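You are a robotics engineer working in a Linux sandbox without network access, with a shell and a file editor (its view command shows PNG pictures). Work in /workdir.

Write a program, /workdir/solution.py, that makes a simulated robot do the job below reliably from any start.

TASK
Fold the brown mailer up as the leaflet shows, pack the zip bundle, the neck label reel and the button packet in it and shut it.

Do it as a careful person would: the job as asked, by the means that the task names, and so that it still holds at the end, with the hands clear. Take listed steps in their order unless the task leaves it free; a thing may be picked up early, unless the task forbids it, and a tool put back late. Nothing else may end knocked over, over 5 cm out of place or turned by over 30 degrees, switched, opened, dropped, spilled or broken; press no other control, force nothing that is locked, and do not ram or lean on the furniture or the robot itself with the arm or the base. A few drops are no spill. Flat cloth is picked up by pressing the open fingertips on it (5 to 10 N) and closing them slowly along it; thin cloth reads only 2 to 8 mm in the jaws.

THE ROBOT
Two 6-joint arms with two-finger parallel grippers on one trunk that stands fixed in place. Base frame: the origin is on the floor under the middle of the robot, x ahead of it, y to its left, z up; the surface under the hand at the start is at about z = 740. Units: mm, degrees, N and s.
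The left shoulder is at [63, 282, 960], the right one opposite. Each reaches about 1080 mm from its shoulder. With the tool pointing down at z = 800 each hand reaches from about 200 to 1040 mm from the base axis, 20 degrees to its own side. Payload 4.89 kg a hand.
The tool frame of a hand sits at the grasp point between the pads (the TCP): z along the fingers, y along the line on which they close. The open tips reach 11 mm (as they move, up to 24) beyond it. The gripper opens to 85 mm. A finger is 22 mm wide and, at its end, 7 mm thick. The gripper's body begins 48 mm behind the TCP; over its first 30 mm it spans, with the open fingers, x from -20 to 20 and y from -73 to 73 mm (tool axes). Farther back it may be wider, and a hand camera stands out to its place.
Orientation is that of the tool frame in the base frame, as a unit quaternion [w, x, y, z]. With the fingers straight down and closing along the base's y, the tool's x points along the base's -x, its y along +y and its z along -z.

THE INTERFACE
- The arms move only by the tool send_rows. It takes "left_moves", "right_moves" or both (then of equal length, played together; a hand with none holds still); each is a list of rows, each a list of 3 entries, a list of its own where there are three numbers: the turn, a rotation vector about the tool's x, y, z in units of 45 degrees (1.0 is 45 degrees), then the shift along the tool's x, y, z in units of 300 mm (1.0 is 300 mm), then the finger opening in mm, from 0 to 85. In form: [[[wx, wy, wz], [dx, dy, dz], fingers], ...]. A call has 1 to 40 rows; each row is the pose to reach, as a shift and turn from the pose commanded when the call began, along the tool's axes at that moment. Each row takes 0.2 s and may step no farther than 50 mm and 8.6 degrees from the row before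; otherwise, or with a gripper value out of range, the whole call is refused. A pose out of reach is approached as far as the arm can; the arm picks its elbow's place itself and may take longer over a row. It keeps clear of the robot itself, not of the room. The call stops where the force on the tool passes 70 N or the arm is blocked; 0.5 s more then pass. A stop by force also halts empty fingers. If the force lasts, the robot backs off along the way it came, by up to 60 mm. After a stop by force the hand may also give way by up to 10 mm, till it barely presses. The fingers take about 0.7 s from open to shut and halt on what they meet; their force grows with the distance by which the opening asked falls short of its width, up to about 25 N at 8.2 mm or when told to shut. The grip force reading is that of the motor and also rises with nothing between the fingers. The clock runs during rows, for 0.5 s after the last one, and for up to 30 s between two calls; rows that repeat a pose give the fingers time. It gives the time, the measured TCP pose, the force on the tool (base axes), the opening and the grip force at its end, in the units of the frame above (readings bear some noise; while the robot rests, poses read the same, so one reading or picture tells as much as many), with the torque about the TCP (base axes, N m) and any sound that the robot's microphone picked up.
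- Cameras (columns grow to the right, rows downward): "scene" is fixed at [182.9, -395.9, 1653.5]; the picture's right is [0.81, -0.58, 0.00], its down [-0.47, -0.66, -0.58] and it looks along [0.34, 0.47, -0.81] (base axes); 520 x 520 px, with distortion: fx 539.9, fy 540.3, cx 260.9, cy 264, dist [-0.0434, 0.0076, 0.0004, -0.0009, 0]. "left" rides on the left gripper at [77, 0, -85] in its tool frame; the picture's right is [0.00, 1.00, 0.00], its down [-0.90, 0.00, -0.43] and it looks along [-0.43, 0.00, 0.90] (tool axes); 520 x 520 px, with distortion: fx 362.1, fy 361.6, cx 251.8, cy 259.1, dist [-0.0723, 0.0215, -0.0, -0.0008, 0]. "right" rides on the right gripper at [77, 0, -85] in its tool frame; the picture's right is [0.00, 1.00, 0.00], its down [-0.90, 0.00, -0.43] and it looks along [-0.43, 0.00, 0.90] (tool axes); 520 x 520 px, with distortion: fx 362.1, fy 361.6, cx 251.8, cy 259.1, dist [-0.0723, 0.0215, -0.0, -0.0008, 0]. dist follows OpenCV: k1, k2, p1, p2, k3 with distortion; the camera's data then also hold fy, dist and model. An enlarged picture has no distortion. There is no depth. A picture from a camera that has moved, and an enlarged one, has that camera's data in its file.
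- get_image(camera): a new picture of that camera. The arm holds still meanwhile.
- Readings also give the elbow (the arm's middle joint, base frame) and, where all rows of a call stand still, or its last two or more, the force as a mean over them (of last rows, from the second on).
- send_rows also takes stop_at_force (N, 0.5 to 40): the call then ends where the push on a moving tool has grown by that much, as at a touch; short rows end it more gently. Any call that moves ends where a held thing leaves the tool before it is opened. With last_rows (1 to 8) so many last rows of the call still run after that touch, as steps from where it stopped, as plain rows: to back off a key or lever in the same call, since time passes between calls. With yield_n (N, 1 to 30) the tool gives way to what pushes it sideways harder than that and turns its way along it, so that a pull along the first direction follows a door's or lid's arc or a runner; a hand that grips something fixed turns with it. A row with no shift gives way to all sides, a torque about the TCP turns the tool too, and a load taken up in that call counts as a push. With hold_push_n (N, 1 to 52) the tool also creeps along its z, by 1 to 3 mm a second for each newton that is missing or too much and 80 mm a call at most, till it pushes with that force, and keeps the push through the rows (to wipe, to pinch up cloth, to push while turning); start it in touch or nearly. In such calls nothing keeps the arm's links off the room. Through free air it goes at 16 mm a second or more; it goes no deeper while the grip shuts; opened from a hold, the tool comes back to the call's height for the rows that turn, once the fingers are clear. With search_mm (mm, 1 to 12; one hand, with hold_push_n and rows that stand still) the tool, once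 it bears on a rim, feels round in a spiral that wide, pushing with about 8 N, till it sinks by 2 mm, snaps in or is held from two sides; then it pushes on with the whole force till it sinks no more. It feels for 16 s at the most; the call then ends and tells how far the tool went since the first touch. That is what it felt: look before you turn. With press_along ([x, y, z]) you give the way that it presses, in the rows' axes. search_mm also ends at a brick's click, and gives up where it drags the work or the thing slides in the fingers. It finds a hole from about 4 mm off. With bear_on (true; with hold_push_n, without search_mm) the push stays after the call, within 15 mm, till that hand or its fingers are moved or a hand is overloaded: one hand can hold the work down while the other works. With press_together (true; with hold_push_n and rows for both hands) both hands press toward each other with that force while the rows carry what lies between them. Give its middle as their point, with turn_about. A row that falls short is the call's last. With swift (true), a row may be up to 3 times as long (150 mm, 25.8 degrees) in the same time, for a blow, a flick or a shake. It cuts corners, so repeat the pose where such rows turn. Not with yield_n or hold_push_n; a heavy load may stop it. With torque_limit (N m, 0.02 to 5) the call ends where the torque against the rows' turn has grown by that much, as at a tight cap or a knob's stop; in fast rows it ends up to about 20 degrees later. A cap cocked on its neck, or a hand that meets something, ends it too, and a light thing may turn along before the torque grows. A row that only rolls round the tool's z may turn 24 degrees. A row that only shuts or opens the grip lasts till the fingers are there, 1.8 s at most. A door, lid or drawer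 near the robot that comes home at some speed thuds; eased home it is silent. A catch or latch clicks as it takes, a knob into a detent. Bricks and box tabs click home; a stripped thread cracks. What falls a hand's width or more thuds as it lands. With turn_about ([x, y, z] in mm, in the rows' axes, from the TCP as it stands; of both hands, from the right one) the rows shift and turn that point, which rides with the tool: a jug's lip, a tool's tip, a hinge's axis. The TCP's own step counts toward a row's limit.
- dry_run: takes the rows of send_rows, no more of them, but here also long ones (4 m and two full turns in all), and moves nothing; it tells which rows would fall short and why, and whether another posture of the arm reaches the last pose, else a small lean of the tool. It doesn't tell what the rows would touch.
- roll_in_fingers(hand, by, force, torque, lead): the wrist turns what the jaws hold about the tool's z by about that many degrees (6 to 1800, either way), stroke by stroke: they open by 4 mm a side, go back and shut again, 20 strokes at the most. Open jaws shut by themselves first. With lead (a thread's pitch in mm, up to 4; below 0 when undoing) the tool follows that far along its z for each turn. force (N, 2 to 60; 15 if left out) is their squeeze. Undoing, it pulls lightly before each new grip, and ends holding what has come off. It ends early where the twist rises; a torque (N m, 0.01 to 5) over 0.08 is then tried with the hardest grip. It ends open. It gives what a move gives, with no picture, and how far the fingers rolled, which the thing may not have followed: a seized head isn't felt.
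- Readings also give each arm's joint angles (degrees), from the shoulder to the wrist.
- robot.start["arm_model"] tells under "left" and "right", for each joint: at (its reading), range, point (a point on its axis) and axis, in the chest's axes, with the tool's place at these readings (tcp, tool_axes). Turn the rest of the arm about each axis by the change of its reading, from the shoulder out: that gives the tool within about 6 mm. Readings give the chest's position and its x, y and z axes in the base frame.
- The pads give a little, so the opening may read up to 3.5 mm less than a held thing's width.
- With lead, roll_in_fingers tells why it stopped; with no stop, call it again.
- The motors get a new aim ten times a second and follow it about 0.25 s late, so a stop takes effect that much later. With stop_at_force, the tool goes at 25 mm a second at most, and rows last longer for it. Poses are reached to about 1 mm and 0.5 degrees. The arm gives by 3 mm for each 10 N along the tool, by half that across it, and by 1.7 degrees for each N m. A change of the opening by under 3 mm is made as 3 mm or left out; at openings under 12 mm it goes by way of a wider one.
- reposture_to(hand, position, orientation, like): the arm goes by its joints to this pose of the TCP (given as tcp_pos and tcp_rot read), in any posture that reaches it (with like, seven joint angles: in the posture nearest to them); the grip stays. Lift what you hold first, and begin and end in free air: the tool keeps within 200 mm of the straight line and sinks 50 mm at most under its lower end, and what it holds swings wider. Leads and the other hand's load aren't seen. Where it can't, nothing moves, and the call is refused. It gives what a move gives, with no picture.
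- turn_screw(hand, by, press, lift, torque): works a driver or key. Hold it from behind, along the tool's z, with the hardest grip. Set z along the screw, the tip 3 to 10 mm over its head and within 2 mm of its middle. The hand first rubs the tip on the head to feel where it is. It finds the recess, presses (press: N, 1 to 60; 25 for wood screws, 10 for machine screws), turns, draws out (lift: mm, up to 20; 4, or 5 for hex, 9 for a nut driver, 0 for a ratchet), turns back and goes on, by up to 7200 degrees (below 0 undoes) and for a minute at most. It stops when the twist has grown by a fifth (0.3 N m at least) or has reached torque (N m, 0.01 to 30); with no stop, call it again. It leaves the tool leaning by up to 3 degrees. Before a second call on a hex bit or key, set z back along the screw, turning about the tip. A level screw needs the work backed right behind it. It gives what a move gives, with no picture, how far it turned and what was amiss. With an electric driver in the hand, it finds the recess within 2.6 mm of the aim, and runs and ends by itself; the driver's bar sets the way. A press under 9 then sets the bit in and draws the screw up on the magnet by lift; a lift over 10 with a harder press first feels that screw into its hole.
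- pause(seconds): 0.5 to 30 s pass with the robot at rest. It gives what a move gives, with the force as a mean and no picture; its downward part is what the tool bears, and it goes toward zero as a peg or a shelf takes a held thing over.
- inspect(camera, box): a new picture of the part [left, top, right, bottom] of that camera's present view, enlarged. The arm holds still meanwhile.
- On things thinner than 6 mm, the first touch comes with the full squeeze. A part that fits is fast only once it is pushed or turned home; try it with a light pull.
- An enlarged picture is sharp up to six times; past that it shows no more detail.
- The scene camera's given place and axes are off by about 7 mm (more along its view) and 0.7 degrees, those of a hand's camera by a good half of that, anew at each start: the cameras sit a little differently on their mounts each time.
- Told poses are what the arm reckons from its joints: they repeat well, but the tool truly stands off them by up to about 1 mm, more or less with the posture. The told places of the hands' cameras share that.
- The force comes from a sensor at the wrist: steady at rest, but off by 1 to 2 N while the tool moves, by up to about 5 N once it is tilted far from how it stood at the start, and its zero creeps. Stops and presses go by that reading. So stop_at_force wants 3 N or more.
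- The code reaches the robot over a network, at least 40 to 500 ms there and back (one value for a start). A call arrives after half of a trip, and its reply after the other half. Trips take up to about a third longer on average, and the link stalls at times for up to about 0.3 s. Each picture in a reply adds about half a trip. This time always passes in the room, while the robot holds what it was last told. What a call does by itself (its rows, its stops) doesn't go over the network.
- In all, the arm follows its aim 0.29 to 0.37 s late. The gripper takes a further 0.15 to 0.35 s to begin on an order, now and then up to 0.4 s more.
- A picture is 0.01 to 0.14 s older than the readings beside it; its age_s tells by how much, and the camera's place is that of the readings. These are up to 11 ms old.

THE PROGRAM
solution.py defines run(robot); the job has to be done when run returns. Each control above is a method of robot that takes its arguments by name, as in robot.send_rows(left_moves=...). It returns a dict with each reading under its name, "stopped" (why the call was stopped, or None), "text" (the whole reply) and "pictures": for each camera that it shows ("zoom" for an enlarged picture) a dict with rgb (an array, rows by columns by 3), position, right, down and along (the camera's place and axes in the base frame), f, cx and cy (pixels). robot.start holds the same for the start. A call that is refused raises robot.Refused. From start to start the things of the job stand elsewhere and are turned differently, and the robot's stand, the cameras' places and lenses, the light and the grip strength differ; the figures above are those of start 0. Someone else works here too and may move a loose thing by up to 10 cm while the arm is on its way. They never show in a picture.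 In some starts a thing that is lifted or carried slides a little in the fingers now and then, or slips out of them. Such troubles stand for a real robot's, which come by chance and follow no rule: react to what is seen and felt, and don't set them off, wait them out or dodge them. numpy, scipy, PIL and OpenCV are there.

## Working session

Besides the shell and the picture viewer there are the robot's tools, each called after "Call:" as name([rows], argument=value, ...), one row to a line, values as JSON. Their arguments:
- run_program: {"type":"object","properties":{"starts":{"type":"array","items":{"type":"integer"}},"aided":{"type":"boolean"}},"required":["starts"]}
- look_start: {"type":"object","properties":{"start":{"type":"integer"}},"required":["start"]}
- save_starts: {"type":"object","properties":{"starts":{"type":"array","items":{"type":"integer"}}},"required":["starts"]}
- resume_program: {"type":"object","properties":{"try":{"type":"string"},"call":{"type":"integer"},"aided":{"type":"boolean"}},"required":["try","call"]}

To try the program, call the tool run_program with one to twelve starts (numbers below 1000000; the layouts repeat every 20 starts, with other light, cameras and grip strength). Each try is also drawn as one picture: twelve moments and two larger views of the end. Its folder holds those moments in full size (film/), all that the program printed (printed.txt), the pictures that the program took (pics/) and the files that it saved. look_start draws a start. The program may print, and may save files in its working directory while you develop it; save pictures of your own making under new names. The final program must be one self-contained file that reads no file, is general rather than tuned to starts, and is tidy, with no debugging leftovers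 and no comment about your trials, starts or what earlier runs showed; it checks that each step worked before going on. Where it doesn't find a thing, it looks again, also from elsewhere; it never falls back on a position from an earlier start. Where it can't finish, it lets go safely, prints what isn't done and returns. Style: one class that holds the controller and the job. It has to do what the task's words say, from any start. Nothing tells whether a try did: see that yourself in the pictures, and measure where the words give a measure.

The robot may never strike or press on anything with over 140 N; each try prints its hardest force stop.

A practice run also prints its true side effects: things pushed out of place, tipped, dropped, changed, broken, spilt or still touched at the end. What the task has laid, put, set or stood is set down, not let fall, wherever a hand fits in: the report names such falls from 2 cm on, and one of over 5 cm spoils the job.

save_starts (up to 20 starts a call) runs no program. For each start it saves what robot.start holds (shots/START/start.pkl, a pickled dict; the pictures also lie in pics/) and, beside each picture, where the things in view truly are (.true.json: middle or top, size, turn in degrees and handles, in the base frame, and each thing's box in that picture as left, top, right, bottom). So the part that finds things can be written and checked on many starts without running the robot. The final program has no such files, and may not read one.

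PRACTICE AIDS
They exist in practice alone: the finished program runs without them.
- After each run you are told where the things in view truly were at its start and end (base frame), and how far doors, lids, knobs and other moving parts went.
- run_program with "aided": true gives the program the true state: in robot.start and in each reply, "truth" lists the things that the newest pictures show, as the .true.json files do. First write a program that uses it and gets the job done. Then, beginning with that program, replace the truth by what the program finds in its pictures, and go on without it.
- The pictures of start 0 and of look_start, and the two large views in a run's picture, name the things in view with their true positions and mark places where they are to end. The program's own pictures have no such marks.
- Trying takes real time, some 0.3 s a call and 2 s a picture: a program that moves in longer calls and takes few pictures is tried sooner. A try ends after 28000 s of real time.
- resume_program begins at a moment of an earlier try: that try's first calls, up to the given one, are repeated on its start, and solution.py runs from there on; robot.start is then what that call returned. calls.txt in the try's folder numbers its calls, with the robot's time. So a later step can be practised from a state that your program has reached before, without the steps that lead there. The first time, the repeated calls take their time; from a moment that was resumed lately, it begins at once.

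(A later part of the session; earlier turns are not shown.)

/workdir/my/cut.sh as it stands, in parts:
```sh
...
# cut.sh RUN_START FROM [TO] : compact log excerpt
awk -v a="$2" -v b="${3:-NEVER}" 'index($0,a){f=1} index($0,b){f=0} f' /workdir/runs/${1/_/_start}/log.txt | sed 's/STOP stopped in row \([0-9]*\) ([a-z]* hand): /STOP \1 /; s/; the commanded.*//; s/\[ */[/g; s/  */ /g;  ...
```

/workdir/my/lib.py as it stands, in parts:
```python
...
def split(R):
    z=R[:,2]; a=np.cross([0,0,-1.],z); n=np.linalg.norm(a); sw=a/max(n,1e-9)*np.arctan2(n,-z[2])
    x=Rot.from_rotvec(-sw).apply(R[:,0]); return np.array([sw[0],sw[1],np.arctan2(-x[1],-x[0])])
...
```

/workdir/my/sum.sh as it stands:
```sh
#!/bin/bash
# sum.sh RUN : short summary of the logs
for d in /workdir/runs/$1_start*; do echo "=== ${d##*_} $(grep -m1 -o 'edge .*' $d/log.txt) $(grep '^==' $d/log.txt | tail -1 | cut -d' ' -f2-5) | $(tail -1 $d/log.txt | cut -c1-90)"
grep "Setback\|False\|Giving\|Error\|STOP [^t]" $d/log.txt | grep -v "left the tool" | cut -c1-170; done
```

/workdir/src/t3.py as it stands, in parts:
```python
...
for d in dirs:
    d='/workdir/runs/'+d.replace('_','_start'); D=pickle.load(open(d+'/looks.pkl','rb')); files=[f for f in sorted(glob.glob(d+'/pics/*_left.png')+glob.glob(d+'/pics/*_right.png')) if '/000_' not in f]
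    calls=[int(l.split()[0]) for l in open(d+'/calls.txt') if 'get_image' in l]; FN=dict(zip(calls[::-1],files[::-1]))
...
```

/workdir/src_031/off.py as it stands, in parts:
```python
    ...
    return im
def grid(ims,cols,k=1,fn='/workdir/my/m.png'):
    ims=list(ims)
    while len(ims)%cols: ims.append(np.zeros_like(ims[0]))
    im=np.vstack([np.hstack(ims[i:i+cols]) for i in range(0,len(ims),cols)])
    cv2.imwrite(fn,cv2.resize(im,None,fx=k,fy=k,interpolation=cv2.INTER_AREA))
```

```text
truly, at the start (base frame, mm): brown mailer middle [472.0, 32.0, 741.0], turned -112.0 degrees; zip bundle middle [427.0, 469.0, 748.0], turned 140.0 degrees; brown mailer inside top [476.0, 30.0, 743.0], turned -112.0 degrees; neck label reel middle [634.0, -310.0, 748.0], turned -9.0 degrees; button packet middle [392.0, -299.0, 748.0], turned -48.0 degrees; brown mailer left inner wall middle [549.0, 223.0, 741.0], turned to 0.0 degrees (shut 90.0, open 0.0); brown mailer left wall top middle [534.0, 187.0, 741.0], turned to 0.0 degrees (shut 90.0, open 0.0); brown mailer left outer wall middle [520.0, 151.0, 741.0], turned to -0.0 degrees (shut 90.0, open 0.0); brown mailer left back ear middle [596.0, 105.0, 741.0], turned to 0.0 degrees (shut 90.0, open 0.0); mailer leaflet middle [879.0, 132.0, 873.0], turned -85.0 degrees; brown mailer left lid wing middle [677.0, 66.0, 741.0], turned to 0.0 degrees (shut 90.0, open 0.0); brown mailer left front ear middle [433.0, 170.0, 741.0], turned to -0.0 degrees (shut 90.0, open 0.0); brown mailer back wall middle [555.0, -2.0, 741.0], turned to -0.0 degrees (shut 90.0, open 0.0); brown mailer lid middle [637.0, -34.0, 741.0], turned to -0.0 degrees (shut 90.0, open 0.0); brown mailer right lid wing middle [596.0, -135.0, 741.0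], turned to 0.0 degrees (shut 90.0, open 0.0); brown mailer front wall middle [389.0, 65.0, 741.0], turned to 0.0 degrees (shut 90.0, open 0.0)
truly, at the end (base frame, mm): brown mailer right wall top middle [445.0, -92.0, 812.0], turned to 93.5 degrees (shut 90.0, open 0.0); brown mailer left wall top middle [445.0, 88.0, 812.0], turned to 92.7 degrees (shut 90.0, open 0.0); brown mailer right lid wing middle [447.0, -83.0, 784.0], turned to 90.6 degrees (shut 90.0, open 0.0); brown mailer left lid wing middle [447.0, 80.0, 784.0], turned to 89.8 degrees (shut 90.0, open 0.0); brown mailer lid middle [445.0, -2.0, 810.0], turned to 91.4 degrees (shut 90.0, open 0.0); brown mailer right outer wall middle [445.0, -95.0, 777.0], turned to 89.6 degrees (shut 90.0, open 0.0); brown mailer left outer wall middle [445.0, 92.0, 777.0], turned to 89.6 degrees (shut 90.0, open 0.0); brown mailer right inner wall middle [445.0, -88.0, 777.0], turned to 85.9 degrees (shut 90.0, open 0.0); brown mailer left inner wall middle [445.0, 85.0, 777.0], turned to 86.7 degrees (shut 90.0, open 0.0); brown mailer back wall middle [498.0, -2.0, 777.0], turned to 91.1 degrees (shut 90.0, open 0.0); brown mailer front wall middle [391.0, -2.0, 777.0], turned to 89.3 degrees (shut 90.0, open 0.0); brown mailer tuck flap middle [394.0, -2.0, 776.0], turned to 88.2 degrees (shut 90.0, open 0.0)
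truly, parts that move: brown mailer left inner wall turns from 90 (shut) to 0 (open) degrees: 0 at the start, 0 to 102.8 on the way, 86.7 at the end; brown mailer left wall top turns from 90 (shut) to 0 (open) degrees: 0 at the start, -0.7 to 93.1 on the way, 92.7 at the end; brown mailer left outer wall turns from 90 (shut) to 0 (open) degrees: -0 at the start, -0 to 90.4 on the way, 89.6 at the end; brown mailer left back ear turns from 90 (shut) to 0 (open) degrees: 0 at the start, -4.6 to 146 on the way, 89.5 at the end; brown mailer left lid wing turns from 90 (shut) to 0 (open) degrees: 0 at the start, 0 to 157 on the way, 89.8 at the end; brown mailer left front ear turns from 90 (shut) to 0 (open) degrees: -0 at the start, -8.6 to 146.7 on the way, 89.5 at the end; brown mailer back wall turns from 90 (shut) to 0 (open) degrees: -0 at the start, -0 to 91.1 on the way, 91.1 at the end; brown mailer lid turns from 90 (shut) to 0 (open) degrees: -0 at the start, -1.7 to 91.5 on the way, 91.4 at the end

start 66: the program ran to its end; ended at 699 s after 324 calls; force stops 0; side effects: none; picture: runs/034_start66/film.png
truly, at the start (base frame, mm): brown mailer middle [457.0, 30.0, 741.0], turned -71.0 degrees; zip bundle middle [480.0, 335.0, 748.0], turned -152.0 degrees; brown mailer inside top [461.0, 32.0, 743.0], turned -71.0 degrees; neck label reel middle [657.0, -231.0, 748.0], turned -2.0 degrees; button packet middle [653.0, -349.0, 748.0], turned -161.0 degrees; brown mailer left back ear middle [503.0, 167.0, 741.0], turned to 0.0 degrees (shut 90.0, open 0.0); brown mailer left lid wing middle [588.0, 191.0, 741.0], turned to 0.0 degrees (shut 90.0, open 0.0); brown mailer back wall middle [542.0, 60.0, 741.0], turned to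 -0.0 degrees (shut 90.0, open 0.0); brown mailer lid middle [625.0, 89.0, 741.0], turned to -0.0 degrees (shut 90.0, open 0.0); brown mailer left outer wall middle [414.0, 152.0, 741.0], turned to -0.0 degrees (shut 90.0, open 0.0); brown mailer left wall top middle [402.0, 188.0, 741.0], turned to 0.0 degrees (shut 90.0, open 0.0); brown mailer tuck flap middle [704.0, 117.0, 741.0], turned to -0.0 degrees (shut 90.0, open 0.0); brown mailer left inner wall middle [389.0, 225.0, 741.0], turned to 0.0 degrees (shut 90.0, open 0.0); brown mailer right back ear middle [578.0, -48.0, 741.0], turned to 0.0 degrees (shut 90.0, open 0.0); brown mailer right lid wing middle [660.0, -13.0, 741.0], turned to 0.0 degrees (shut 90.0, open 0.0); brown mailer left front ear middle [336.0, 108.0, 741.0], turned to -0.0 degrees (shut 90.0, open 0.0)
truly, at the end (base frame, mm): brown mailer left wall top middle [498.0, 90.0, 812.0], turned to 92.8 degrees (shut 90.0, open 0.0); brown mailer right wall top middle [498.0, -90.0, 812.0], turned to 93.0 degrees (shut 90.0, open 0.0); brown mailer left lid wing middle [500.0, 82.0, 784.0], turned to 89.7 degrees (shut 90.0, open 0.0); brown mailer right lid wing middle [500.0, -82.0, 784.0], turned to 89.6 degrees (shut 90.0, open 0.0); brown mailer lid middle [498.0, 0.0, 810.0], turned to 91.4 degrees (shut 90.0, open 0.0); brown mailer left outer wall middle [498.0, 93.0, 777.0], turned to 89.6 degrees (shut 90.0, open 0.0); brown mailer right outer wall middle [498.0, -94.0, 777.0], turned to 89.6 degrees (shut 90.0, open 0.0); brown mailer left inner wall middle [498.0, 86.0, 777.0], turned to 86.6 degrees (shut 90.0, open 0.0); brown mailer right inner wall middle [498.0, -86.0, 777.0], turned to 86.4 degrees (shut 90.0, open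 0.0); brown mailer back wall middle [551.0, 0.0, 777.0], turned to 91.1 degrees (shut 90.0, open 0.0); brown mailer front wall middle [443.0, 0.0, 777.0], turned to 89.3 degrees (shut 90.0, open 0.0); brown mailer tuck flap middle [446.0, 0.0, 776.0], turned to 88.2 degrees (shut 90.0, open 0.0)
truly, parts that move: brown mailer left back ear turns from 90 (shut) to 0 (open) degrees: 0 at the start, -4.4 to 147.3 on the way, 89.5 at the end; brown mailer left lid wing turns from 90 (shut) to 0 (open) degrees: 0 at the start, 0 to 156.6 on the way, 89.7 at the end; brown mailer back wall turns from 90 (shut) to 0 (open) degrees: -0 at the start, -0 to 91.1 on the way, 91.1 at the end; brown mailer lid turns from 90 (shut) to 0 (open) degrees: -0 at the start, -2.3 to 91.5 on the way, 91.4 at the end; brown mailer left outer wall turns from 90 (shut) to 0 (open) degrees: -0 at the start, -0.1 to 90.4 on the way, 89.6 at the end; brown mailer left wall top turns from 90 (shut) to 0 (open) degrees: 0 at the start, -0.5 to 93.1 on the way, 92.8 at the end; brown mailer tuck flap turns from 90 (shut) to 0 (open) degrees: -0 at the start, -0 to 116.5 on the way, 88.2 at the end; brown mailer left inner wall turns from 90 (shut) to 0 (open) degrees: 0 at the start, 0 to 109.9 on the way, 86.6 at the end

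start 68: the program ran to its end; ended at 694 s after 336 calls; force stops 0; side effects: none; picture: runs/034_start68/film.png
truly, at the start (base frame, mm): brown mailer middle [579.0, 92.0, 741.0], turned -127.0 degrees; zip bundle middle [529.0, 411.0, 748.0], turned -176.0 degrees; brown mailer inside top [582.0, 89.0, 743.0], turned -127.0 degrees; neck label reel middle [477.0, -245.0, 748.0], turned -92.0 degrees; button packet middle [694.0, -198.0, 748.0], turned 103.0 degrees; brown mailer left inner wall middle [702.0, 257.0, 741.0], turned to 0.0 degrees (shut 90.0, open 0.0); brown mailer left wall top middle [679.0, 226.0, 741.0], turned to 0.0 degrees (shut 90.0, open 0.0); brown mailer left outer wall middle [656.0, 195.0, 741.0], turned to -0.0 degrees (shut 90.0, open 0.0); brown mailer left front ear middle [576.0, 236.0, 741.0], turned to -0.0 degrees (shut 90.0, open 0.0); brown mailer left back ear middle [717.0, 130.0, 741.0], turned to 0.0 degrees (shut 90.0, open 0.0); brown mailer right lid wing middle [655.0, -101.0, 741.0], turned to 0.0 degrees (shut 90.0, open 0.0); brown mailer front wall middle [507.0, 145.0, 741.0], turned to 0.0 degrees (shut 90.0, open 0.0); brown mailer right back ear middle [581.0, -52.0, 741.0], turned to 0.0 degrees (shut 90.0, open 0.0); brown mailer left lid wing middle [785.0, 72.0, 741.0], turned to 0.0 degrees (shut 90.0, open 0.0); brown mailer tuck flap middle [788.0, -65.0, 741.0], turned to -0.0 degrees (shut 90.0, open 0.0); brown mailer back wall middle [650.0, 38.0, 741.0], turned to -0.0 degrees (shut 90.0, open 0.0)
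truly, at the end (base frame, mm): brown mailer right wall top middle [521.0, -90.0, 812.0], turned to 93.2 degrees (shut 90.0, open 0.0); brown mailer left wall top middle [520.0, 90.0, 812.0], turned to 91.5 degrees (shut 90.0, open 0.0); brown mailer right lid wing middle [523.0, -82.0, 784.0], turned to 90.1 degrees (shut 90.0, open 0.0); brown mailer left lid wing middle [522.0, 82.0, 784.0], turned to 89.5 degrees (shut 90.0, open 0.0); brown mailer lid middle [521.0, 0.0, 810.0], turned to 91.4 degrees (shut 90.0, open 0.0); brown mailer right outer wall middle [521.0, -93.0, 777.0], turned to 89.6 degrees (shut 90.0, open 0.0); brown mailer left outer wall middle [520.0, 94.0, 777.0], turned to 89.6 degrees (shut 90.0, open 0.0); brown mailer left inner wall middle [520.0, 87.0, 777.0], turned to 88.0 degrees (shut 90.0, open 0.0); brown mailer right inner wall middle [521.0, -86.0, 777.0], turned to 86.2 degrees (shut 90.0, open 0.0); brown mailer back wall middle [574.0, 0.0, 777.0], turned to 91.1 degrees (shut 90.0, open 0.0); brown mailer front wall middle [466.0, 0.0, 777.0], turned to 89.3 degrees (shut 90.0, open 0.0); brown mailer tuck flap middle [469.0, 0.0, 776.0], turned to 88.2 degrees (shut 90.0, open 0.0)
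truly, parts that move: brown mailer left inner wall turns from 90 (shut) to 0 (open) degrees: 0 at the start, 0 to 109.8 on the way, 88 at the end; brown mailer left wall top turns from 90 (shut) to 0 (open) degrees: 0 at the start, -0.5 to 91.8 on the way, 91.5 at the end; brown mailer left outer wall turns from 90 (shut) to 0 (open) degrees: -0 at the start, -0 to 90.4 on the way, 89.6 at the end; brown mailer left front ear turns from 90 (shut) to 0 (open) degrees: -0 at the start, -6.9 to 145.5 on the way, 89.5 at the end; brown mailer left back ear turns from 90 (shut) to 0 (open) degrees: 0 at the start, -4.3 to 147 on the way, 89.5 at the end; brown mailer right lid wing turns from 90 (shut) to 0 (open) degrees: 0 at the start, 0 to 157.3 on the way, 90.1 at the end; brown mailer front wall turns from 90 (shut) to 0 (open) degrees: 0 at the start, 0 to 138.4 on the way, 89.3 at the end; brown mailer right back ear turns from 90 (shut) to 0 (open) degrees: 0 at the start, -1.1 to 147.3 on the way, 89.5 at the end

start 69: the program ran to its end; ended at 717 s after 338 calls; force stops 0; side effects: none; picture: runs/034_start69/film.png
truly, at the start (base frame, mm): brown mailer middle [511.0, 72.0, 741.0], turned -111.0 degrees; zip bundle middle [644.0, 397.0, 748.0], turned 139.0 degrees; brown mailer inside top [515.0, 70.0, 743.0], turned -111.0 degrees; neck label reel middle [669.0, -229.0, 748.0], turned 96.0 degrees; button packet middle [698.0, -305.0, 748.0], turned 173.0 degrees; brown mailer right inner wall middle [438.0, -121.0, 741.0], turned to 0.0 degrees (shut 90.0, open 0.0); brown mailer right back ear middle [553.0, -66.0, 741.0], turned to 0.0 degrees (shut 90.0, open 0.0); brown mailer right wall top middle [451.0, -85.0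, 741.0], turned to 0.0 degrees (shut 90.0, open 0.0); brown mailer right lid wing middle [638.0, -92.0, 741.0], turned to 0.0 degrees (shut 90.0, open 0.0); brown mailer right outer wall middle [465.0, -49.0, 741.0], turned to -0.0 degrees (shut 90.0, open 0.0); brown mailer right front ear middle [388.0, -3.0, 741.0], turned to -0.0 degrees (shut 90.0, open 0.0); brown mailer back wall middle [595.0, 40.0, 741.0], turned to -0.0 degrees (shut 90.0, open 0.0); brown mailer left outer wall middle [557.0, 192.0, 741.0], turned to -0.0 degrees (shut 90.0, open 0.0); brown mailer left wall top middle [570.0, 229.0, 741.0], turned to 0.0 degrees (shut 90.0, open 0.0); brown mailer lid middle [677.0, 9.0, 741.0], turned to -0.0 degrees (shut 90.0, open 0.0); brown mailer left inner wall middle [584.0, 265.0, 741.0], turned to 0.0 degrees (shut 90.0, open 0.0)
truly, at the end (base frame, mm): brown mailer middle [522.0, 0.0, 741.0], turned -90.0 degrees; brown mailer left wall top middle [521.0, 90.0, 813.0], turned to 89.3 degrees (shut 90.0, open 0.0); brown mailer right wall top middle [522.0, -90.0, 812.0], turned to 93.1 degrees (shut 90.0, open 0.0); brown mailer left lid wing middle [523.0, 83.0, 784.0], turned to 89.2 degrees (shut 90.0, open 0.0); brown mailer right lid wing middle [524.0, -82.0, 784.0], turned to 90.1 degrees (shut 90.0, open 0.0); brown mailer lid middle [522.0, 0.0, 810.0], turned to 91.4 degrees (shut 90.0, open 0.0); brown mailer left outer wall middle [521.0, 94.0, 777.0], turned to 89.6 degrees (shut 90.0, open 0.0); brown mailer right outer wall middle [522.0, -93.0, 777.0], turned to 89.6 degrees (shut 90.0, open 0.0); brown mailer left inner wall middle [521.0, 87.0, 778.0], turned to 90.1 degrees (shut 90.0, open 0.0); brown mailer right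 inner wall middle [522.0, -86.0, 777.0], turned to 86.3 degrees (shut 90.0, open 0.0); brown mailer back wall middle [575.0, 0.0, 777.0], turned to 91.1 degrees (shut 90.0, open 0.0); brown mailer front wall middle [467.0, 0.0, 777.0], turned to 89.3 degrees (shut 90.0, open 0.0); brown mailer tuck flap middle [470.0, 0.0, 776.0], turned to 88.2 degrees (shut 90.0, open 0.0)
truly, parts that move: brown mailer right inner wall turns from 90 (shut) to 0 (open) degrees: 0 at the start, 0 to 98.8 on the way, 86.3 at the end; brown mailer right back ear turns from 90 (shut) to 0 (open) degrees: 0 at the start, -1 to 145.4 on the way, 89.5 at the end; brown mailer right wall top turns from 90 (shut) to 0 (open) degrees: 0 at the start, 0 to 99.7 on the way, 93.1 at the end; brown mailer right lid wing turns from 90 (shut) to 0 (open) degrees: 0 at the start, 0 to 157.3 on the way, 90.1 at the end; brown mailer right outer wall turns from 90 (shut) to 0 (open) degrees: -0 at the start, -0 to 90.3 on the way, 89.6 at the end; brown mailer right front ear turns from 90 (shut) to 0 (open) degrees: -0 at the start, -6 to 148.3 on the way, 89.5 at the end; brown mailer back wall turns from 90 (shut) to 0 (open) degrees: -0 at the start, -0 to 91.1 on the way, 91.1 at the end; brown mailer left outer wall turns from 90 (shut) to 0 (open) degrees: -0 at the start, -0.6 to 90.4 on the way, 89.6 at the end

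start 73: the program ran to its end; ended at 716 s after 333 calls; force stops 0; side effects: none; picture: runs/034_start73/film.png
truly, at the start (base frame, mm): brown mailer middle [663.0, 74.0, 741.0], turned -58.0 degrees; zip bundle middle [778.0, 429.0, 748.0], turned 173.0 degrees; brown mailer inside top [667.0, 76.0, 743.0], turned -58.0 degrees; neck label reel middle [860.0, -168.0, 748.0], turned -48.0 degrees; button packet middle [653.0, -291.0, 748.0], turned -141.0 degrees; brown mailer left back ear middle [678.0, 217.0, 741.0], turned to 0.0 degrees (shut 90.0, open 0.0); brown mailer left inner wall middle [555.0, 249.0, 741.0], turned to 0.0 degrees (shut 90.0, open 0.0); brown mailer left lid wing middle [757.0, 259.0, 741.0], turned to 0.0 degrees (shut 90.0, open 0.0); brown mailer left wall top middle [575.0, 216.0, 741.0], turned to 0.0 degrees (shut 90.0, open 0.0); brown mailer left outer wall middle [595.0, 183.0, 741.0], turned to -0.0 degrees (shut 90.0, open 0.0); brown mailer right front ear middle [648.0, -70.0, 741.0], turned to -0.0 degrees (shut 90.0, open 0.0); brown mailer back wall middle [739.0, 121.0, 741.0], turned to -0.0 degrees (shut 90.0, open 0.0); brown mailer lid middle [814.0, 167.0, 741.0], turned to -0.0 degrees (shut 90.0, open 0.0); brown mailer left front ear middle [528.0, 124.0, 741.0], turned to -0.0 degrees (shut 90.0, open 0.0); brown mailer front wall middle [587.0, 27.0, 741.0], turned to 0.0 degrees (shut 90.0, open 0.0); brown mailer tuck flap middle [886.0, 211.0, 741.0], turned to -0.0 degrees (shut 90.0, open 0.0)
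truly, at the end (base frame, mm): brown mailer right wall top middle [556.0, -89.0, 812.0], turned to 91.4 degrees (shut 90.0, open 0.0); brown mailer left wall top middle [555.0, 91.0, 812.0], turned to 92.0 degrees (shut 90.0, open 0.0); brown mailer right lid wing middle [557.0, -81.0, 784.0], turned to 89.7 degrees (shut 90.0, open 0.0); brown mailer left lid wing middle [557.0, 82.0, 784.0], turned to 91.4 degrees (shut 90.0, open 0.0); brown mailer lid middle [556.0, 1.0, 810.0], turned to 91.4 degrees (shut 90.0, open 0.0); brown mailer right outer wall middle [556.0, -93.0, 777.0], turned to 89.6 degrees (shut 90.0, open 0.0); brown mailer left outer wall middle [555.0, 94.0, 777.0], turned to 89.6 degrees (shut 90.0, open 0.0); brown mailer right inner wall middle [556.0, -85.0, 777.0], turned to 88.1 degrees (shut 90.0, open 0.0); brown mailer left inner wall middle [555.0, 87.0, 777.0], turned to 87.4 degrees (shut 90.0, open 0.0); brown mailer back wall middle [609.0, 1.0, 777.0], turned to 91.1 degrees (shut 90.0, open 0.0); brown mailer front wall middle [501.0, 1.0, 777.0], turned to 89.3 degrees (shut 90.0, open 0.0); brown mailer tuck flap middle [504.0, 1.0, 776.0], turned to 88.2 degrees (shut 90.0, open 0.0)
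truly, parts that move: brown mailer left back ear turns from 90 (shut) to 0 (open) degrees: 0 at the start, -4.6 to 145.6 on the way, 89.5 at the end; brown mailer left inner wall turns from 90 (shut) to 0 (open) degrees: 0 at the start, 0 to 110.1 on the way, 87.4 at the end; brown mailer left lid wing turns from 90 (shut) to 0 (open) degrees: 0 at the start, 0 to 158.5 on the way, 91.4 at the end; brown mailer left wall top turns from 90 (shut) to 0 (open) degrees: 0 at the start, 0 to 92.3 on the way, 92 at the end; brown mailer left outer wall turns from 90 (shut) to 0 (open) degrees: -0 at the start, -0.1 to 90.4 on the way, 89.6 at the end; brown mailer right front ear turns from 90 (shut) to 0 (open) degrees: -0 at the start, -6.4 to 145.9 on the way, 89.5 at the end; brown mailer back wall turns from 90 (shut) to 0 (open) degrees: -0 at the start, -0 to 91.1 on the way, 91.1 at the end; brown mailer lid turns from 90 (shut) to 0 (open) degrees: -0 at the start, -1.7 to 91.5 on the way, 91.4 at the end

start 74: the program ran to its end; ended at 685 s after 325 calls; force stops 0; side effects: none; picture: runs/034_start74/film.png
truly, at the start (base frame, mm): brown mailer middle [489.0, 168.0, 741.0], turned -80.0 degrees; zip bundle middle [585.0, 490.0, 748.0], turned -133.0 degrees; brown mailer inside top [493.0, 168.0, 743.0], turned -80.0 degrees; neck label reel middle [462.0, -208.0, 748.0], turned 50.0 degrees; button packet middle [675.0, -11.0, 748.0], turned -162.0 degrees; brown mailer right inner wall middle [523.0, -36.0, 741.0], turned to 0.0 degrees (shut 90.0, open 0.0); brown mailer right wall top middle [517.0, 2.0, 741.0], turned to 0.0 degrees (shut 90.0, open 0.0); brown mailer right outer wall middle [510.0, 40.0, 741.0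], turned to -0.0 degrees (shut 90.0, open 0.0); brown mailer right back ear middle [595.0, 70.0, 741.0], turned to 0.0 degrees (shut 90.0, open 0.0); brown mailer left lid wing middle [645.0, 304.0, 741.0], turned to 0.0 degrees (shut 90.0, open 0.0); brown mailer right front ear middle [421.0, 41.0, 741.0], turned to -0.0 degrees (shut 90.0, open 0.0); brown mailer left back ear middle [557.0, 295.0, 741.0], turned to 0.0 degrees (shut 90.0, open 0.0); brown mailer right lid wing middle [681.0, 90.0, 741.0], turned to 0.0 degrees (shut 90.0, open 0.0); brown mailer left inner wall middle [454.0, 371.0, 741.0], turned to 0.0 degrees (shut 90.0, open 0.0); brown mailer left wall top middle [461.0, 333.0, 741.0], turned to 0.0 degrees (shut 90.0, open 0.0); brown mailer left outer wall middle [467.0, 295.0, 741.0], turned to -0.0 degrees (shut 90.0, open 0.0)
truly, at the end (base frame, mm): brown mailer left wall top middle [496.0, 92.0, 812.0], turned to 92.3 degrees (shut 90.0, open 0.0); brown mailer right wall top middle [496.0, -89.0, 812.0], turned to 91.5 degrees (shut 90.0, open 0.0); brown mailer left lid wing middle [498.0, 83.0, 784.0], turned to 91.3 degrees (shut 90.0, open 0.0); brown mailer right lid wing middle [498.0, -81.0, 784.0], turned to 89.2 degrees (shut 90.0, open 0.0); brown mailer lid middle [496.0, 1.0, 810.0], turned to 91.4 degrees (shut 90.0, open 0.0); brown mailer left outer wall middle [496.0, 95.0, 777.0], turned to 89.6 degrees (shut 90.0, open 0.0); brown mailer right outer wall middle [496.0, -92.0, 777.0], turned to 89.6 degrees (shut 90.0, open 0.0); brown mailer left inner wall middle [496.0, 88.0, 777.0], turned to 87.1 degrees (shut 90.0, open 0.0); brown mailer right inner wall middle [496.0, -85.0, 777.0], turned to 87.9 degrees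 (shut 90.0, open 0.0); brown mailer back wall middle [549.0, 1.0, 777.0], turned to 91.1 degrees (shut 90.0, open 0.0); brown mailer front wall middle [442.0, 1.0, 777.0], turned to 89.3 degrees (shut 90.0, open 0.0); brown mailer tuck flap middle [445.0, 1.0, 776.0], turned to 88.2 degrees (shut 90.0, open 0.0)
truly, parts that move: brown mailer right inner wall turns from 90 (shut) to 0 (open) degrees: 0 at the start, 0 to 109.7 on the way, 87.9 at the end; brown mailer right wall top turns from 90 (shut) to 0 (open) degrees: 0 at the start, 0 to 99.3 on the way, 91.5 at the end; brown mailer right outer wall turns from 90 (shut) to 0 (open) degrees: -0 at the start, -0 to 90.3 on the way, 89.6 at the end; brown mailer right back ear turns from 90 (shut) to 0 (open) degrees: 0 at the start, -1 to 147.8 on the way, 89.5 at the end; brown mailer left lid wing turns from 90 (shut) to 0 (open) degrees: 0 at the start, 0 to 158.6 on the way, 91.3 at the end; brown mailer right front ear turns from 90 (shut) to 0 (open) degrees: -0 at the start, -9.2 to 144.8 on the way, 89.5 at the end; brown mailer left back ear turns from 90 (shut) to 0 (open) degrees: 0 at the start, -4.5 to 147.3 on the way, 89.5 at the end; brown mailer right lid wing turns from 90 (shut) to 0 (open) degrees: 0 at the start, 0 to 156.1 on the way, 89.2 at the end

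start 75: the program ran to its end; ended at 726 s after 357 calls; force stops 0; side effects: none; picture: runs/034_start75/film.png
truly, at the start (base frame, mm): brown mailer middle [480.0, 20.0, 741.0], turned -132.0 degrees; zip bundle middle [566.0, 339.0, 748.0], turned 125.0 degrees; brown mailer inside top [483.0, 18.0, 743.0], turned -132.0 degrees; neck label reel middle [599.0, -315.0, 748.0], turned -107.0 degrees; button packet middle [458.0, -221.0, 748.0], turned 102.0 degrees; brown mailer left inner wall middle [618.0, 173.0, 741.0], turned to 0.0 degrees (shut 90.0, open 0.0); brown mailer left wall top middle [593.0, 145.0, 741.0], turned to 0.0 degrees (shut 90.0, open 0.0); brown mailer left outer wall middle [567.0, 116.0, 741.0], turned to -0.0 degrees (shut 90.0, open 0.0); brown mailer left front ear middle [491.0, 164.0, 741.0], turned to -0.0 degrees (shut 90.0, open 0.0); brown mailer left back ear middle [622.0, 46.0, 741.0], turned to 0.0 degrees (shut 90.0, open 0.0); mailer leaflet middle [882.0, 26.0, 873.0], turned -93.0 degrees; brown mailer left lid wing middle [684.0, -18.0, 741.0], turned to 0.0 degrees (shut 90.0, open 0.0); brown mailer front wall middle [414.0, 80.0, 741.0], turned to 0.0 degrees (shut 90.0, open 0.0); brown mailer tuck flap middle [674.0, -155.0, 741.0], turned to -0.0 degrees (shut 90.0, open 0.0); brown mailer back wall middle [547.0, -40.0, 741.0], turned to -0.0 degrees (shut 90.0, open 0.0); brown mailer right lid wing middle [539.0, -179.0, 741.0], turned to 0.0 degrees (shut 90.0, open 0.0)
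truly, at the end (base frame, mm): brown mailer left wall top middle [444.0, 91.0, 812.0], turned to 92.8 degrees (shut 90.0, open 0.0); brown mailer right wall top middle [445.0, -90.0, 812.0], turned to 92.7 degrees (shut 90.0, open 0.0); brown mailer left lid wing middle [446.0, 83.0, 784.0], turned to 89.3 degrees (shut 90.0, open 0.0); brown mailer right lid wing middle [447.0, -82.0, 784.0], turned to 89.7 degrees (shut 90.0, open 0.0); brown mailer lid middle [445.0, 0.0, 810.0], turned to 91.4 degrees (shut 90.0, open 0.0); brown mailer left outer wall middle [444.0, 94.0, 777.0], turned to 89.6 degrees (shut 90.0, open 0.0); brown mailer right outer wall middle [445.0, -93.0, 777.0], turned to 89.6 degrees (shut 90.0, open 0.0); brown mailer left inner wall middle [444.0, 87.0, 777.0], turned to 86.6 degrees (shut 90.0, open 0.0); brown mailer right inner wall middle [445.0, -86.0, 777.0], turned to 86.7 degrees (shut 90.0, open 0.0); brown mailer back wall middle [498.0, 1.0, 777.0], turned to 91.1 degrees (shut 90.0, open 0.0); brown mailer front wall middle [390.0, 0.0, 777.0], turned to 89.3 degrees (shut 90.0, open 0.0); brown mailer tuck flap middle [393.0, 0.0, 776.0], turned to 88.2 degrees (shut 90.0, open 0.0)
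truly, parts that move: brown mailer left inner wall turns from 90 (shut) to 0 (open) degrees: 0 at the start, 0 to 109.7 on the way, 86.6 at the end; brown mailer left wall top turns from 90 (shut) to 0 (open) degrees: 0 at the start, 0 to 93 on the way, 92.8 at the end; brown mailer left outer wall turns from 90 (shut) to 0 (open) degrees: -0 at the start, -0 to 90.5 on the way, 89.6 at the end; brown mailer left front ear turns from 90 (shut) to 0 (open) degrees: -0 at the start, -7.9 to 146.8 on the way, 89.5 at the end; brown mailer left back ear turns from 90 (shut) to 0 (open) degrees: 0 at the start, -4.7 to 146.5 on the way, 89.5 at the end; brown mailer left lid wing turns from 90 (shut) to 0 (open) degrees: 0 at the start, 0 to 155.2 on the way, 89.3 at the end; brown mailer front wall turns from 90 (shut) to 0 (open) degrees: 0 at the start, 0 to 138.9 on the way, 89.3 at the end; brown mailer tuck flap turns from 90 (shut) to 0 (open) degrees: -0 at the start, -0.5 to 114 on the way, 88.2 at the end

start 78: the program ran to its end; ended at 750 s after 322 calls; force stops 0; side effects: none; picture: runs/034_start78/film.png
truly, at the start (base frame, mm): brown mailer middle [600.0, 38.0, 741.0], turned -95.0 degrees; zip bundle middle [565.0, 458.0, 748.0], turned 71.0 degrees; brown mailer inside top [604.0, 38.0, 743.0], turned -95.0 degrees; neck label reel middle [811.0, -285.0, 748.0], turned 8.0 degrees; button packet middle [483.0, -156.0, 748.0], turned -80.0 degrees; brown mailer left inner wall middle [617.0, 244.0, 741.0], turned to 0.0 degrees (shut 90.0, open 0.0); brown mailer left wall top middle [614.0, 206.0, 741.0], turned to 0.0 degrees (shut 90.0, open 0.0); brown mailer left front ear middle [521.0, 159.0, 741.0], turned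 to -0.0 degrees (shut 90.0, open 0.0); brown mailer left outer wall middle [610.0, 167.0, 741.0], turned to -0.0 degrees (shut 90.0, open 0.0); brown mailer right inner wall middle [584.0, -167.0, 741.0], turned to 0.0 degrees (shut 90.0, open 0.0); brown mailer right wall top middle [587.0, -129.0, 741.0], turned to 0.0 degrees (shut 90.0, open 0.0); brown mailer right outer wall middle [590.0, -90.0, 741.0], turned to -0.0 degrees (shut 90.0, open 0.0); brown mailer left back ear middle [697.0, 145.0, 741.0], turned to 0.0 degrees (shut 90.0, open 0.0); brown mailer right back ear middle [679.0, -82.0, 741.0], turned to 0.0 degrees (shut 90.0, open 0.0); brown mailer front wall middle [511.0, 46.0, 741.0], turned to 0.0 degrees (shut 90.0, open 0.0); brown mailer right lid wing middle [768.0, -84.0, 741.0], turned to 0.0 degrees (shut 90.0, open 0.0)
truly, at the end (base frame, mm): brown mailer right wall top middle [559.0, -90.0, 812.0], turned to 93.0 degrees (shut 90.0, open 0.0); brown mailer left wall top middle [558.0, 90.0, 812.0], turned to 92.0 degrees (shut 90.0, open 0.0); brown mailer right lid wing middle [561.0, -82.0, 784.0], turned to 90.0 degrees (shut 90.0, open 0.0); brown mailer left lid wing middle [560.0, 82.0, 784.0], turned to 90.3 degrees (shut 90.0, open 0.0); brown mailer lid middle [559.0, 0.0, 810.0], turned to 91.4 degrees (shut 90.0, open 0.0); brown mailer right outer wall middle [559.0, -94.0, 777.0], turned to 89.6 degrees (shut 90.0, open 0.0); brown mailer right inner wall middle [559.0, -86.0, 777.0], turned to 86.4 degrees (shut 90.0, open 0.0); brown mailer left outer wall middle [558.0, 94.0, 777.0], turned to 89.6 degrees (shut 90.0, open 0.0); brown mailer left inner wall middle [558.0, 86.0, 777.0], turned to 87.5 degrees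 (shut 90.0, open 0.0); brown mailer back wall middle [612.0, 0.0, 777.0], turned to 91.0 degrees (shut 90.0, open 0.0); brown mailer front wall middle [504.0, 0.0, 777.0], turned to 89.3 degrees (shut 90.0, open 0.0); brown mailer tuck flap middle [507.0, 0.0, 776.0], turned to 88.2 degrees (shut 90.0, open 0.0)
truly, parts that move: brown mailer left inner wall turns from 90 (shut) to 0 (open) degrees: 0 at the start, 0 to 109.9 on the way, 87.5 at the end; brown mailer left wall top turns from 90 (shut) to 0 (open) degrees: 0 at the start, -0.3 to 92.9 on the way, 92 at the end; brown mailer left front ear turns from 90 (shut) to 0 (open) degrees: -0 at the start, -10.9 to 145.6 on the way, 89.5 at the end; brown mailer left outer wall turns from 90 (shut) to 0 (open) degrees: -0 at the start, -0 to 90.5 on the way, 89.6 at the end; brown mailer right inner wall turns from 90 (shut) to 0 (open) degrees: 0 at the start, 0 to 109 on the way, 86.4 at the end; brown mailer right wall top turns from 90 (shut) to 0 (open) degrees: 0 at the start, 0 to 99.7 on the way, 93 at the end; brown mailer right outer wall turns from 90 (shut) to 0 (open) degrees: -0 at the start, -0 to 90.3 on the way, 89.6 at the end; brown mailer left back ear turns from 90 (shut) to 0 (open) degrees: 0 at the start, -4.3 to 148.3 on the way, 89.5 at the end

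start 79: the program ran to its end; ended at 822 s after 333 calls; force stops 0; side effects: none; picture: runs/034_start79/film.png
truly, at the start (base frame, mm): brown mailer middle [452.0, 6.0, 741.0], turned -104.0 degrees; zip bundle middle [456.0, 462.0, 748.0], turned 105.0 degrees; brown mailer inside top [456.0, 5.0, 743.0], turned -104.0 degrees; neck label reel middle [556.0, -274.0, 748.0], turned -155.0 degrees; button packet middle [674.0, -262.0, 748.0], turned -112.0 degrees; brown mailer left inner wall middle [503.0, 206.0, 741.0], turned to 0.0 degrees (shut 90.0, open 0.0); brown mailer left wall top middle [494.0, 169.0, 741.0], turned to 0.0 degrees (shut 90.0, open 0.0); brown mailer left outer wall middle [484.0, 131.0, 741.0], turned to -0.0 degrees (shut 90.0, open 0.0); brown mailer left back ear middle [566.0, 94.0, 741.0], turned to 0.0 degrees (shut 90.0, open 0.0); brown mailer left lid wing middle [650.0, 67.0, 741.0], turned to 0.0 degrees (shut 90.0, open 0.0); brown mailer right lid wing middle [597.0, -143.0, 741.0], turned to 0.0 degrees (shut 90.0, open 0.0); brown mailer left front ear middle [395.0, 138.0, 741.0], turned to -0.0 degrees (shut 90.0, open 0.0); brown mailer right back ear middle [509.0, -126.0, 741.0], turned to 0.0 degrees (shut 90.0, open 0.0); brown mailer tuck flap middle [705.0, -59.0, 741.0], turned to -0.0 degrees (shut 90.0, open 0.0); brown mailer back wall middle [539.0, -16.0, 741.0], turned to -0.0 degrees (shut 90.0, open 0.0); mailer leaflet middle [894.0, -52.0, 873.0], turned -89.0 degrees
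truly, at the end (base frame, mm): brown mailer middle [447.0, -1.0, 741.0], turned -90.0 degrees; brown mailer left wall top middle [446.0, 90.0, 812.0], turned to 91.3 degrees (shut 90.0, open 0.0); brown mailer right wall top middle [447.0, -91.0, 812.0], turned to 93.1 degrees (shut 90.0, open 0.0); brown mailer left lid wing middle [448.0, 81.0, 784.0], turned to 90.8 degrees (shut 90.0, open 0.0); brown mailer right lid wing middle [449.0, -82.0, 784.0], turned to 91.3 degrees (shut 90.0, open 0.0); brown mailer lid middle [447.0, -1.0, 810.0], turned to 91.4 degrees (shut 90.0, open 0.0); brown mailer left outer wall middle [446.0, 93.0, 777.0], turned to 89.6 degrees (shut 90.0, open 0.0); brown mailer right outer wall middle [447.0, -94.0, 777.0], turned to 89.6 degrees (shut 90.0, open 0.0); brown mailer left inner wall middle [446.0, 86.0, 777.0], turned to 88.2 degrees (shut 90.0, open 0.0); brown mailer right inner wall middle [447.0, -87.0, 777.0], turned to 86.3 degrees (shut 90.0, open 0.0); brown mailer back wall middle [500.0, 0.0, 777.0], turned to 91.1 degrees (shut 90.0, open 0.0); brown mailer front wall middle [392.0, -1.0, 777.0], turned to 89.3 degrees (shut 90.0, open 0.0); brown mailer tuck flap middle [395.0, -1.0, 776.0], turned to 88.2 degrees (shut 90.0, open 0.0)
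truly, parts that move: brown mailer left inner wall turns from 90 (shut) to 0 (open) degrees: 0 at the start, 0 to 109.5 on the way, 88.2 at the end; brown mailer left wall top turns from 90 (shut) to 0 (open) degrees: 0 at the start, -0.4 to 92.9 on the way, 91.3 at the end; brown mailer left outer wall turns from 90 (shut) to 0 (open) degrees: -0 at the start, -0.1 to 90.4 on the way, 89.6 at the end; brown mailer left back ear turns from 90 (shut) to 0 (open) degrees: 0 at the start, -4.3 to 146.9 on the way, 89.5 at the end; brown mailer left lid wing turns from 90 (shut) to 0 (open) degrees: 0 at the start, 0 to 157.3 on the way, 90.8 at the end; brown mailer right lid wing turns from 90 (shut) to 0 (open) degrees: 0 at the start, 0 to 157.7 on the way, 91.3 at the end; brown mailer left front ear turns from 90 (shut) to 0 (open) degrees: -0 at the start, -8.7 to 148.2 on the way, 89.5 at the end; brown mailer right back ear turns from 90 (shut) to 0 (open) degrees: 0 at the start, -1.1 to 149.1 on the way, 89.5 at the end
```

```bash
cd /workdir; my/sum.sh 034; cat runs/034_start*/printed.txt | sort | uniq -c | cut -c1-150 | head -20
```

```text
=== start60 edge 350.0 shut t=649 call 311 | The mailer is packed and shut.
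Setback: the button packet is not in the fingers
=== start61 edge 350.0 shut t=720 call 296 | The mailer is packed and shut.
=== start63 edge 450.0 shut t=689 call 300 | The mailer is packed and shut.
=== start64 edge 300.0 shut t=654 call 320 | The mailer is packed and shut.
Setback: the button packet is not in the fingers
=== start66 edge 352.0 shut t=651 call 296 | The mailer is packed and shut.
=== start68 edge 400.0 shut t=650 call 308 | The mailer is packed and shut.
=== start69 edge 400.0 shut t=670 call 310 | The mailer is packed and shut.
Setback: the neck label reel is not in the fingers
=== start73 edge 450.0 shut t=669 call 305 | The mailer is packed and shut.
=== start74 edge 350.0 shut t=638 call 297 | The mailer is packed and shut.
=== start75 edge 298.0 shut t=682 call 329 | The mailer is packed and shut.
Setback: the button packet is not in the fingers
=== start78 edge 452.0 shut t=699 call 294 | The mailer is packed and shut.
=== start79 edge 300.0 shut t=763 call 305 | The mailer is packed and shut.
Setback: the fingers came down on something beside the neck label reel
```

```bash
cd /workdir; cat > my/packed.py <<'E'
# packed.py RUN : montage of the box just before the lid is shut (left hand camera) for each start
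import sys,glob,cv2,numpy as np
ims=[]
for d in sorted(glob.glob(f'/workdir/runs/{sys.argv[1]}_start*'),key=lambda d:int(d.split('start')[-1])):
    fs=[f for f in sorted(glob.glob(d+'/pics/*_left.png')) if '/000_' not in f]
    im=cv2.imread(fs[-3]); im=np.clip(im*(230/np.percentile(im,98)),0,255).astype(np.uint8)[110:400,115:405].copy()
    cv2.putText(im,d.split('start')[-1],(4,18),0,0.6,(0,0,255),2); ims.append(im)
while len(ims)%4: ims.append(ims[0]*0)
cv2.imwrite('/workdir/my/m.png',np.vstack([np.hstack(ims[i:i+4]) for i in range(0,len(ims),4)]))
E
python3 my/packed.py 034
```

```text
(no output)
```

View /workdir/my/m.png

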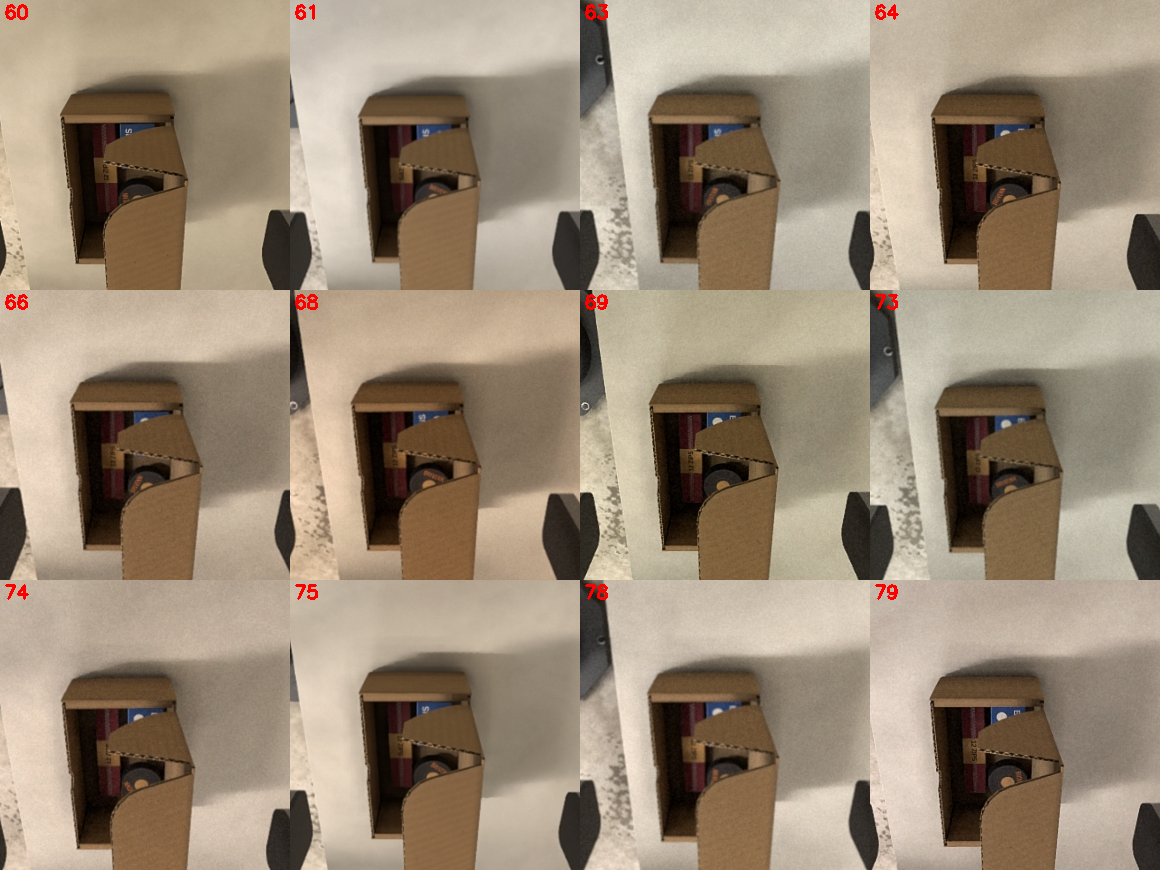

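```bash
cd /workdir; for s in 60 64 69 75 79; do echo "--- $s"; grep -B7 -A0 "^Setback" runs/034_start$s/log.txt | sed 's/STOP stopped in row \([0-9]*\) ([a-z]* hand): /STOP \1 /; s/; the commanded.*//; s/\[ */[/g; s/  */ /g; s/\. / /g; s/\.\]/]/g' | cut -c1-150;  grep -A12 "^Setback" runs/034_start$s/log.txt | grep GOODS | head -2 | cut -c1-200; done
```

```text
--- 60
 #16 put_aside:694 |l p[88 339 159] e[0.9 -0.2 0.8] F[0 1 0] o43.2 
 #17 pick:646 |r p[-132 -245 170] e[-1.2 0.1 0 ] F[-0 -0 0] o85.1 
GOODS {'but': (array([453.8, -227 ]), 0)}
 #19 pick:657 |r p[-133 -240 52] e[-1.3 0.2 -0.1] F[-1 1 1] o78.4 
 #20 pick:658 |r p[-132 -240 24] e[-0.4 0.2 -0.5] F[-0 0 2] o78.4 
 #21 pick:660 |r p[-132 -240 24] e[-0.4 0.2 -0.5] F[-0 0 2] o52.5 
 #22 pick:663 |r p[-131 -240 52] e[0 0.1 -0.4] F[-1 1 1] o52.5 
Setback: the button packet is not in the fingers
GOODS {}
GOODS {'but': (array([ 451. , -298.7]), 0)}
--- 64
 #16 put_aside:694 |r p[270 -347 155] e[0 -0.5 0.4] F[1 -1 -2] o66.3 
 #17 pick:646 |r p[48 -338 170] e[-0.4 0.1 0.1] F[1 -1 -0] o85.3 
GOODS {'but': (array([392.4, -297 ]), -48)}
 #19 pick:657 |r p[47 -340 53] e[0 0.5 0.4] F[1 -2 -0] o78.5 
 #20 pick:658 |r p[47 -340 25] e[-0.2 0.3 0.3] F[1 -2 0] o78.5 
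 #21 pick:660 |r p[47 -340 25] e[-0.1 0.3 0.3] F[1 -2 0] o52.4 
 #22 pick:663 |r p[47 -340 53] e[0.2 0.2 0.5] F[1 -2 -1] o52.4 
Setback: the button packet is not in the fingers
GOODS {'but': (array([ 455.7, -280.7]), -4)}
GOODS {'but': (array([ 454.3, -299.1]), -47)}
--- 69
 #16 put_aside:694 |r p[336 -367 153] e[-0.3 -0.3 -0.3] F[-1 -1 0] o74.1 
 #17 pick:646 |r p[255 -225 170] e[-0.6 0.3 0.3] F[-0 -0 0] o84.9 
GOODS {'nec': (array([670.4, -228.1]), -90)}
 #19 pick:657 |r p[251 -222 54] e[-0.1 0.5 0.5] F[-1 -1 1] o69.9 
 #20 pick:658 |r p[251 -222 26] e[-0.2 0.2 0.1] F[-1 -1 0] o69.9 
 #21 pick:660 |r p[251 -222 26] e[-0.2 0.2 0.1] F[-1 -1 0] o44.1 
 #22 pick:663 |r p[250 -222 54] e[-0.4 -0.1 -0.1] F[-1 -1 -0] o44.1 
Setback: the neck label reel is not in the fingers
GOODS {}
GOODS {'nec': (array([ 577.4, -207.3]), 0), 'but': (array([ 699.7, -391.8]), -90)}
--- 75
== pack button packet t=511 call 246 edge 298.0
 #247 pick:646 |r p[57 -393 170] e[-0.1 -0.1 0.2] F[0 -0 0] o85.0 
GOODS {'but': (array([500.7, -390.4]), -90)}
 #249 pick:657 |r p[53 -391 52] e[-0.3 0.1 -0.4] F[0 -0 0] o78.4 
 #250 pick:658 |r p[53 -391 24] e[-0.2 -0.1 -0.7] F[1 -1 0] o78.4 
 #251 pick:660 |r p[53 -391 24] e[-0.2 -0.1 -0.8] F[1 -0 0] o52.5 
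 #252 pick:663 |r p[53 -391 52] e[-0.4 -0.1 -0.4] F[0 -1 -1] o52.5 
Setback: the button packet is not in the fingers
GOODS {'zip': (array([419.7,  12.7]), -88), 'nec': (array([461.2, -43.5]), -90)}
GOODS {'but': (array([ 577.4, -325.4]), -90)}
--- 79
 #4 stand_back:297 |l p[-22 139 320] e[0.2 -0.4 0.1] F[-0 -0 -0] o85.1 |r p[51 -131 320] e[0 0 0.5] F[0 -0 1] o85.1 
GOODS {'nec': (array([556.5, -268.2]), 22), 'zip': (array([455.7, 465 ]), -75), 'but': (array([675.7, -260.5]), 67)}
== make_room t=8 call 6 edge 300.0
 #7 pick:646 |r p[169 -241 171] e[-0.2 -0.1 0.9] F[-0 0 1] o85.1 
GOODS {'nec': (array([557.8, -272.8]), -90), 'but': (array([676.4, -260.1]), 68)}
 #9 pick:657 |r p[166 -243 54] e[0.1 -0.3 0.1] F[-0 -2 0] o70.3 
 #10 pick:658 |r p[166 -242 34] e[0.4 0.3 8.4] F[-1 -2 1] o70.3 STOP touch
Setback: the fingers came down on something beside the neck label reel
GOODS {'nec': (array([ 561.4, -214.6]), 29), 'but': (array([ 676.9, -262. ]), 66)}
GOODS {'but': (array([ 675.6, -261.1]), 68)}
```

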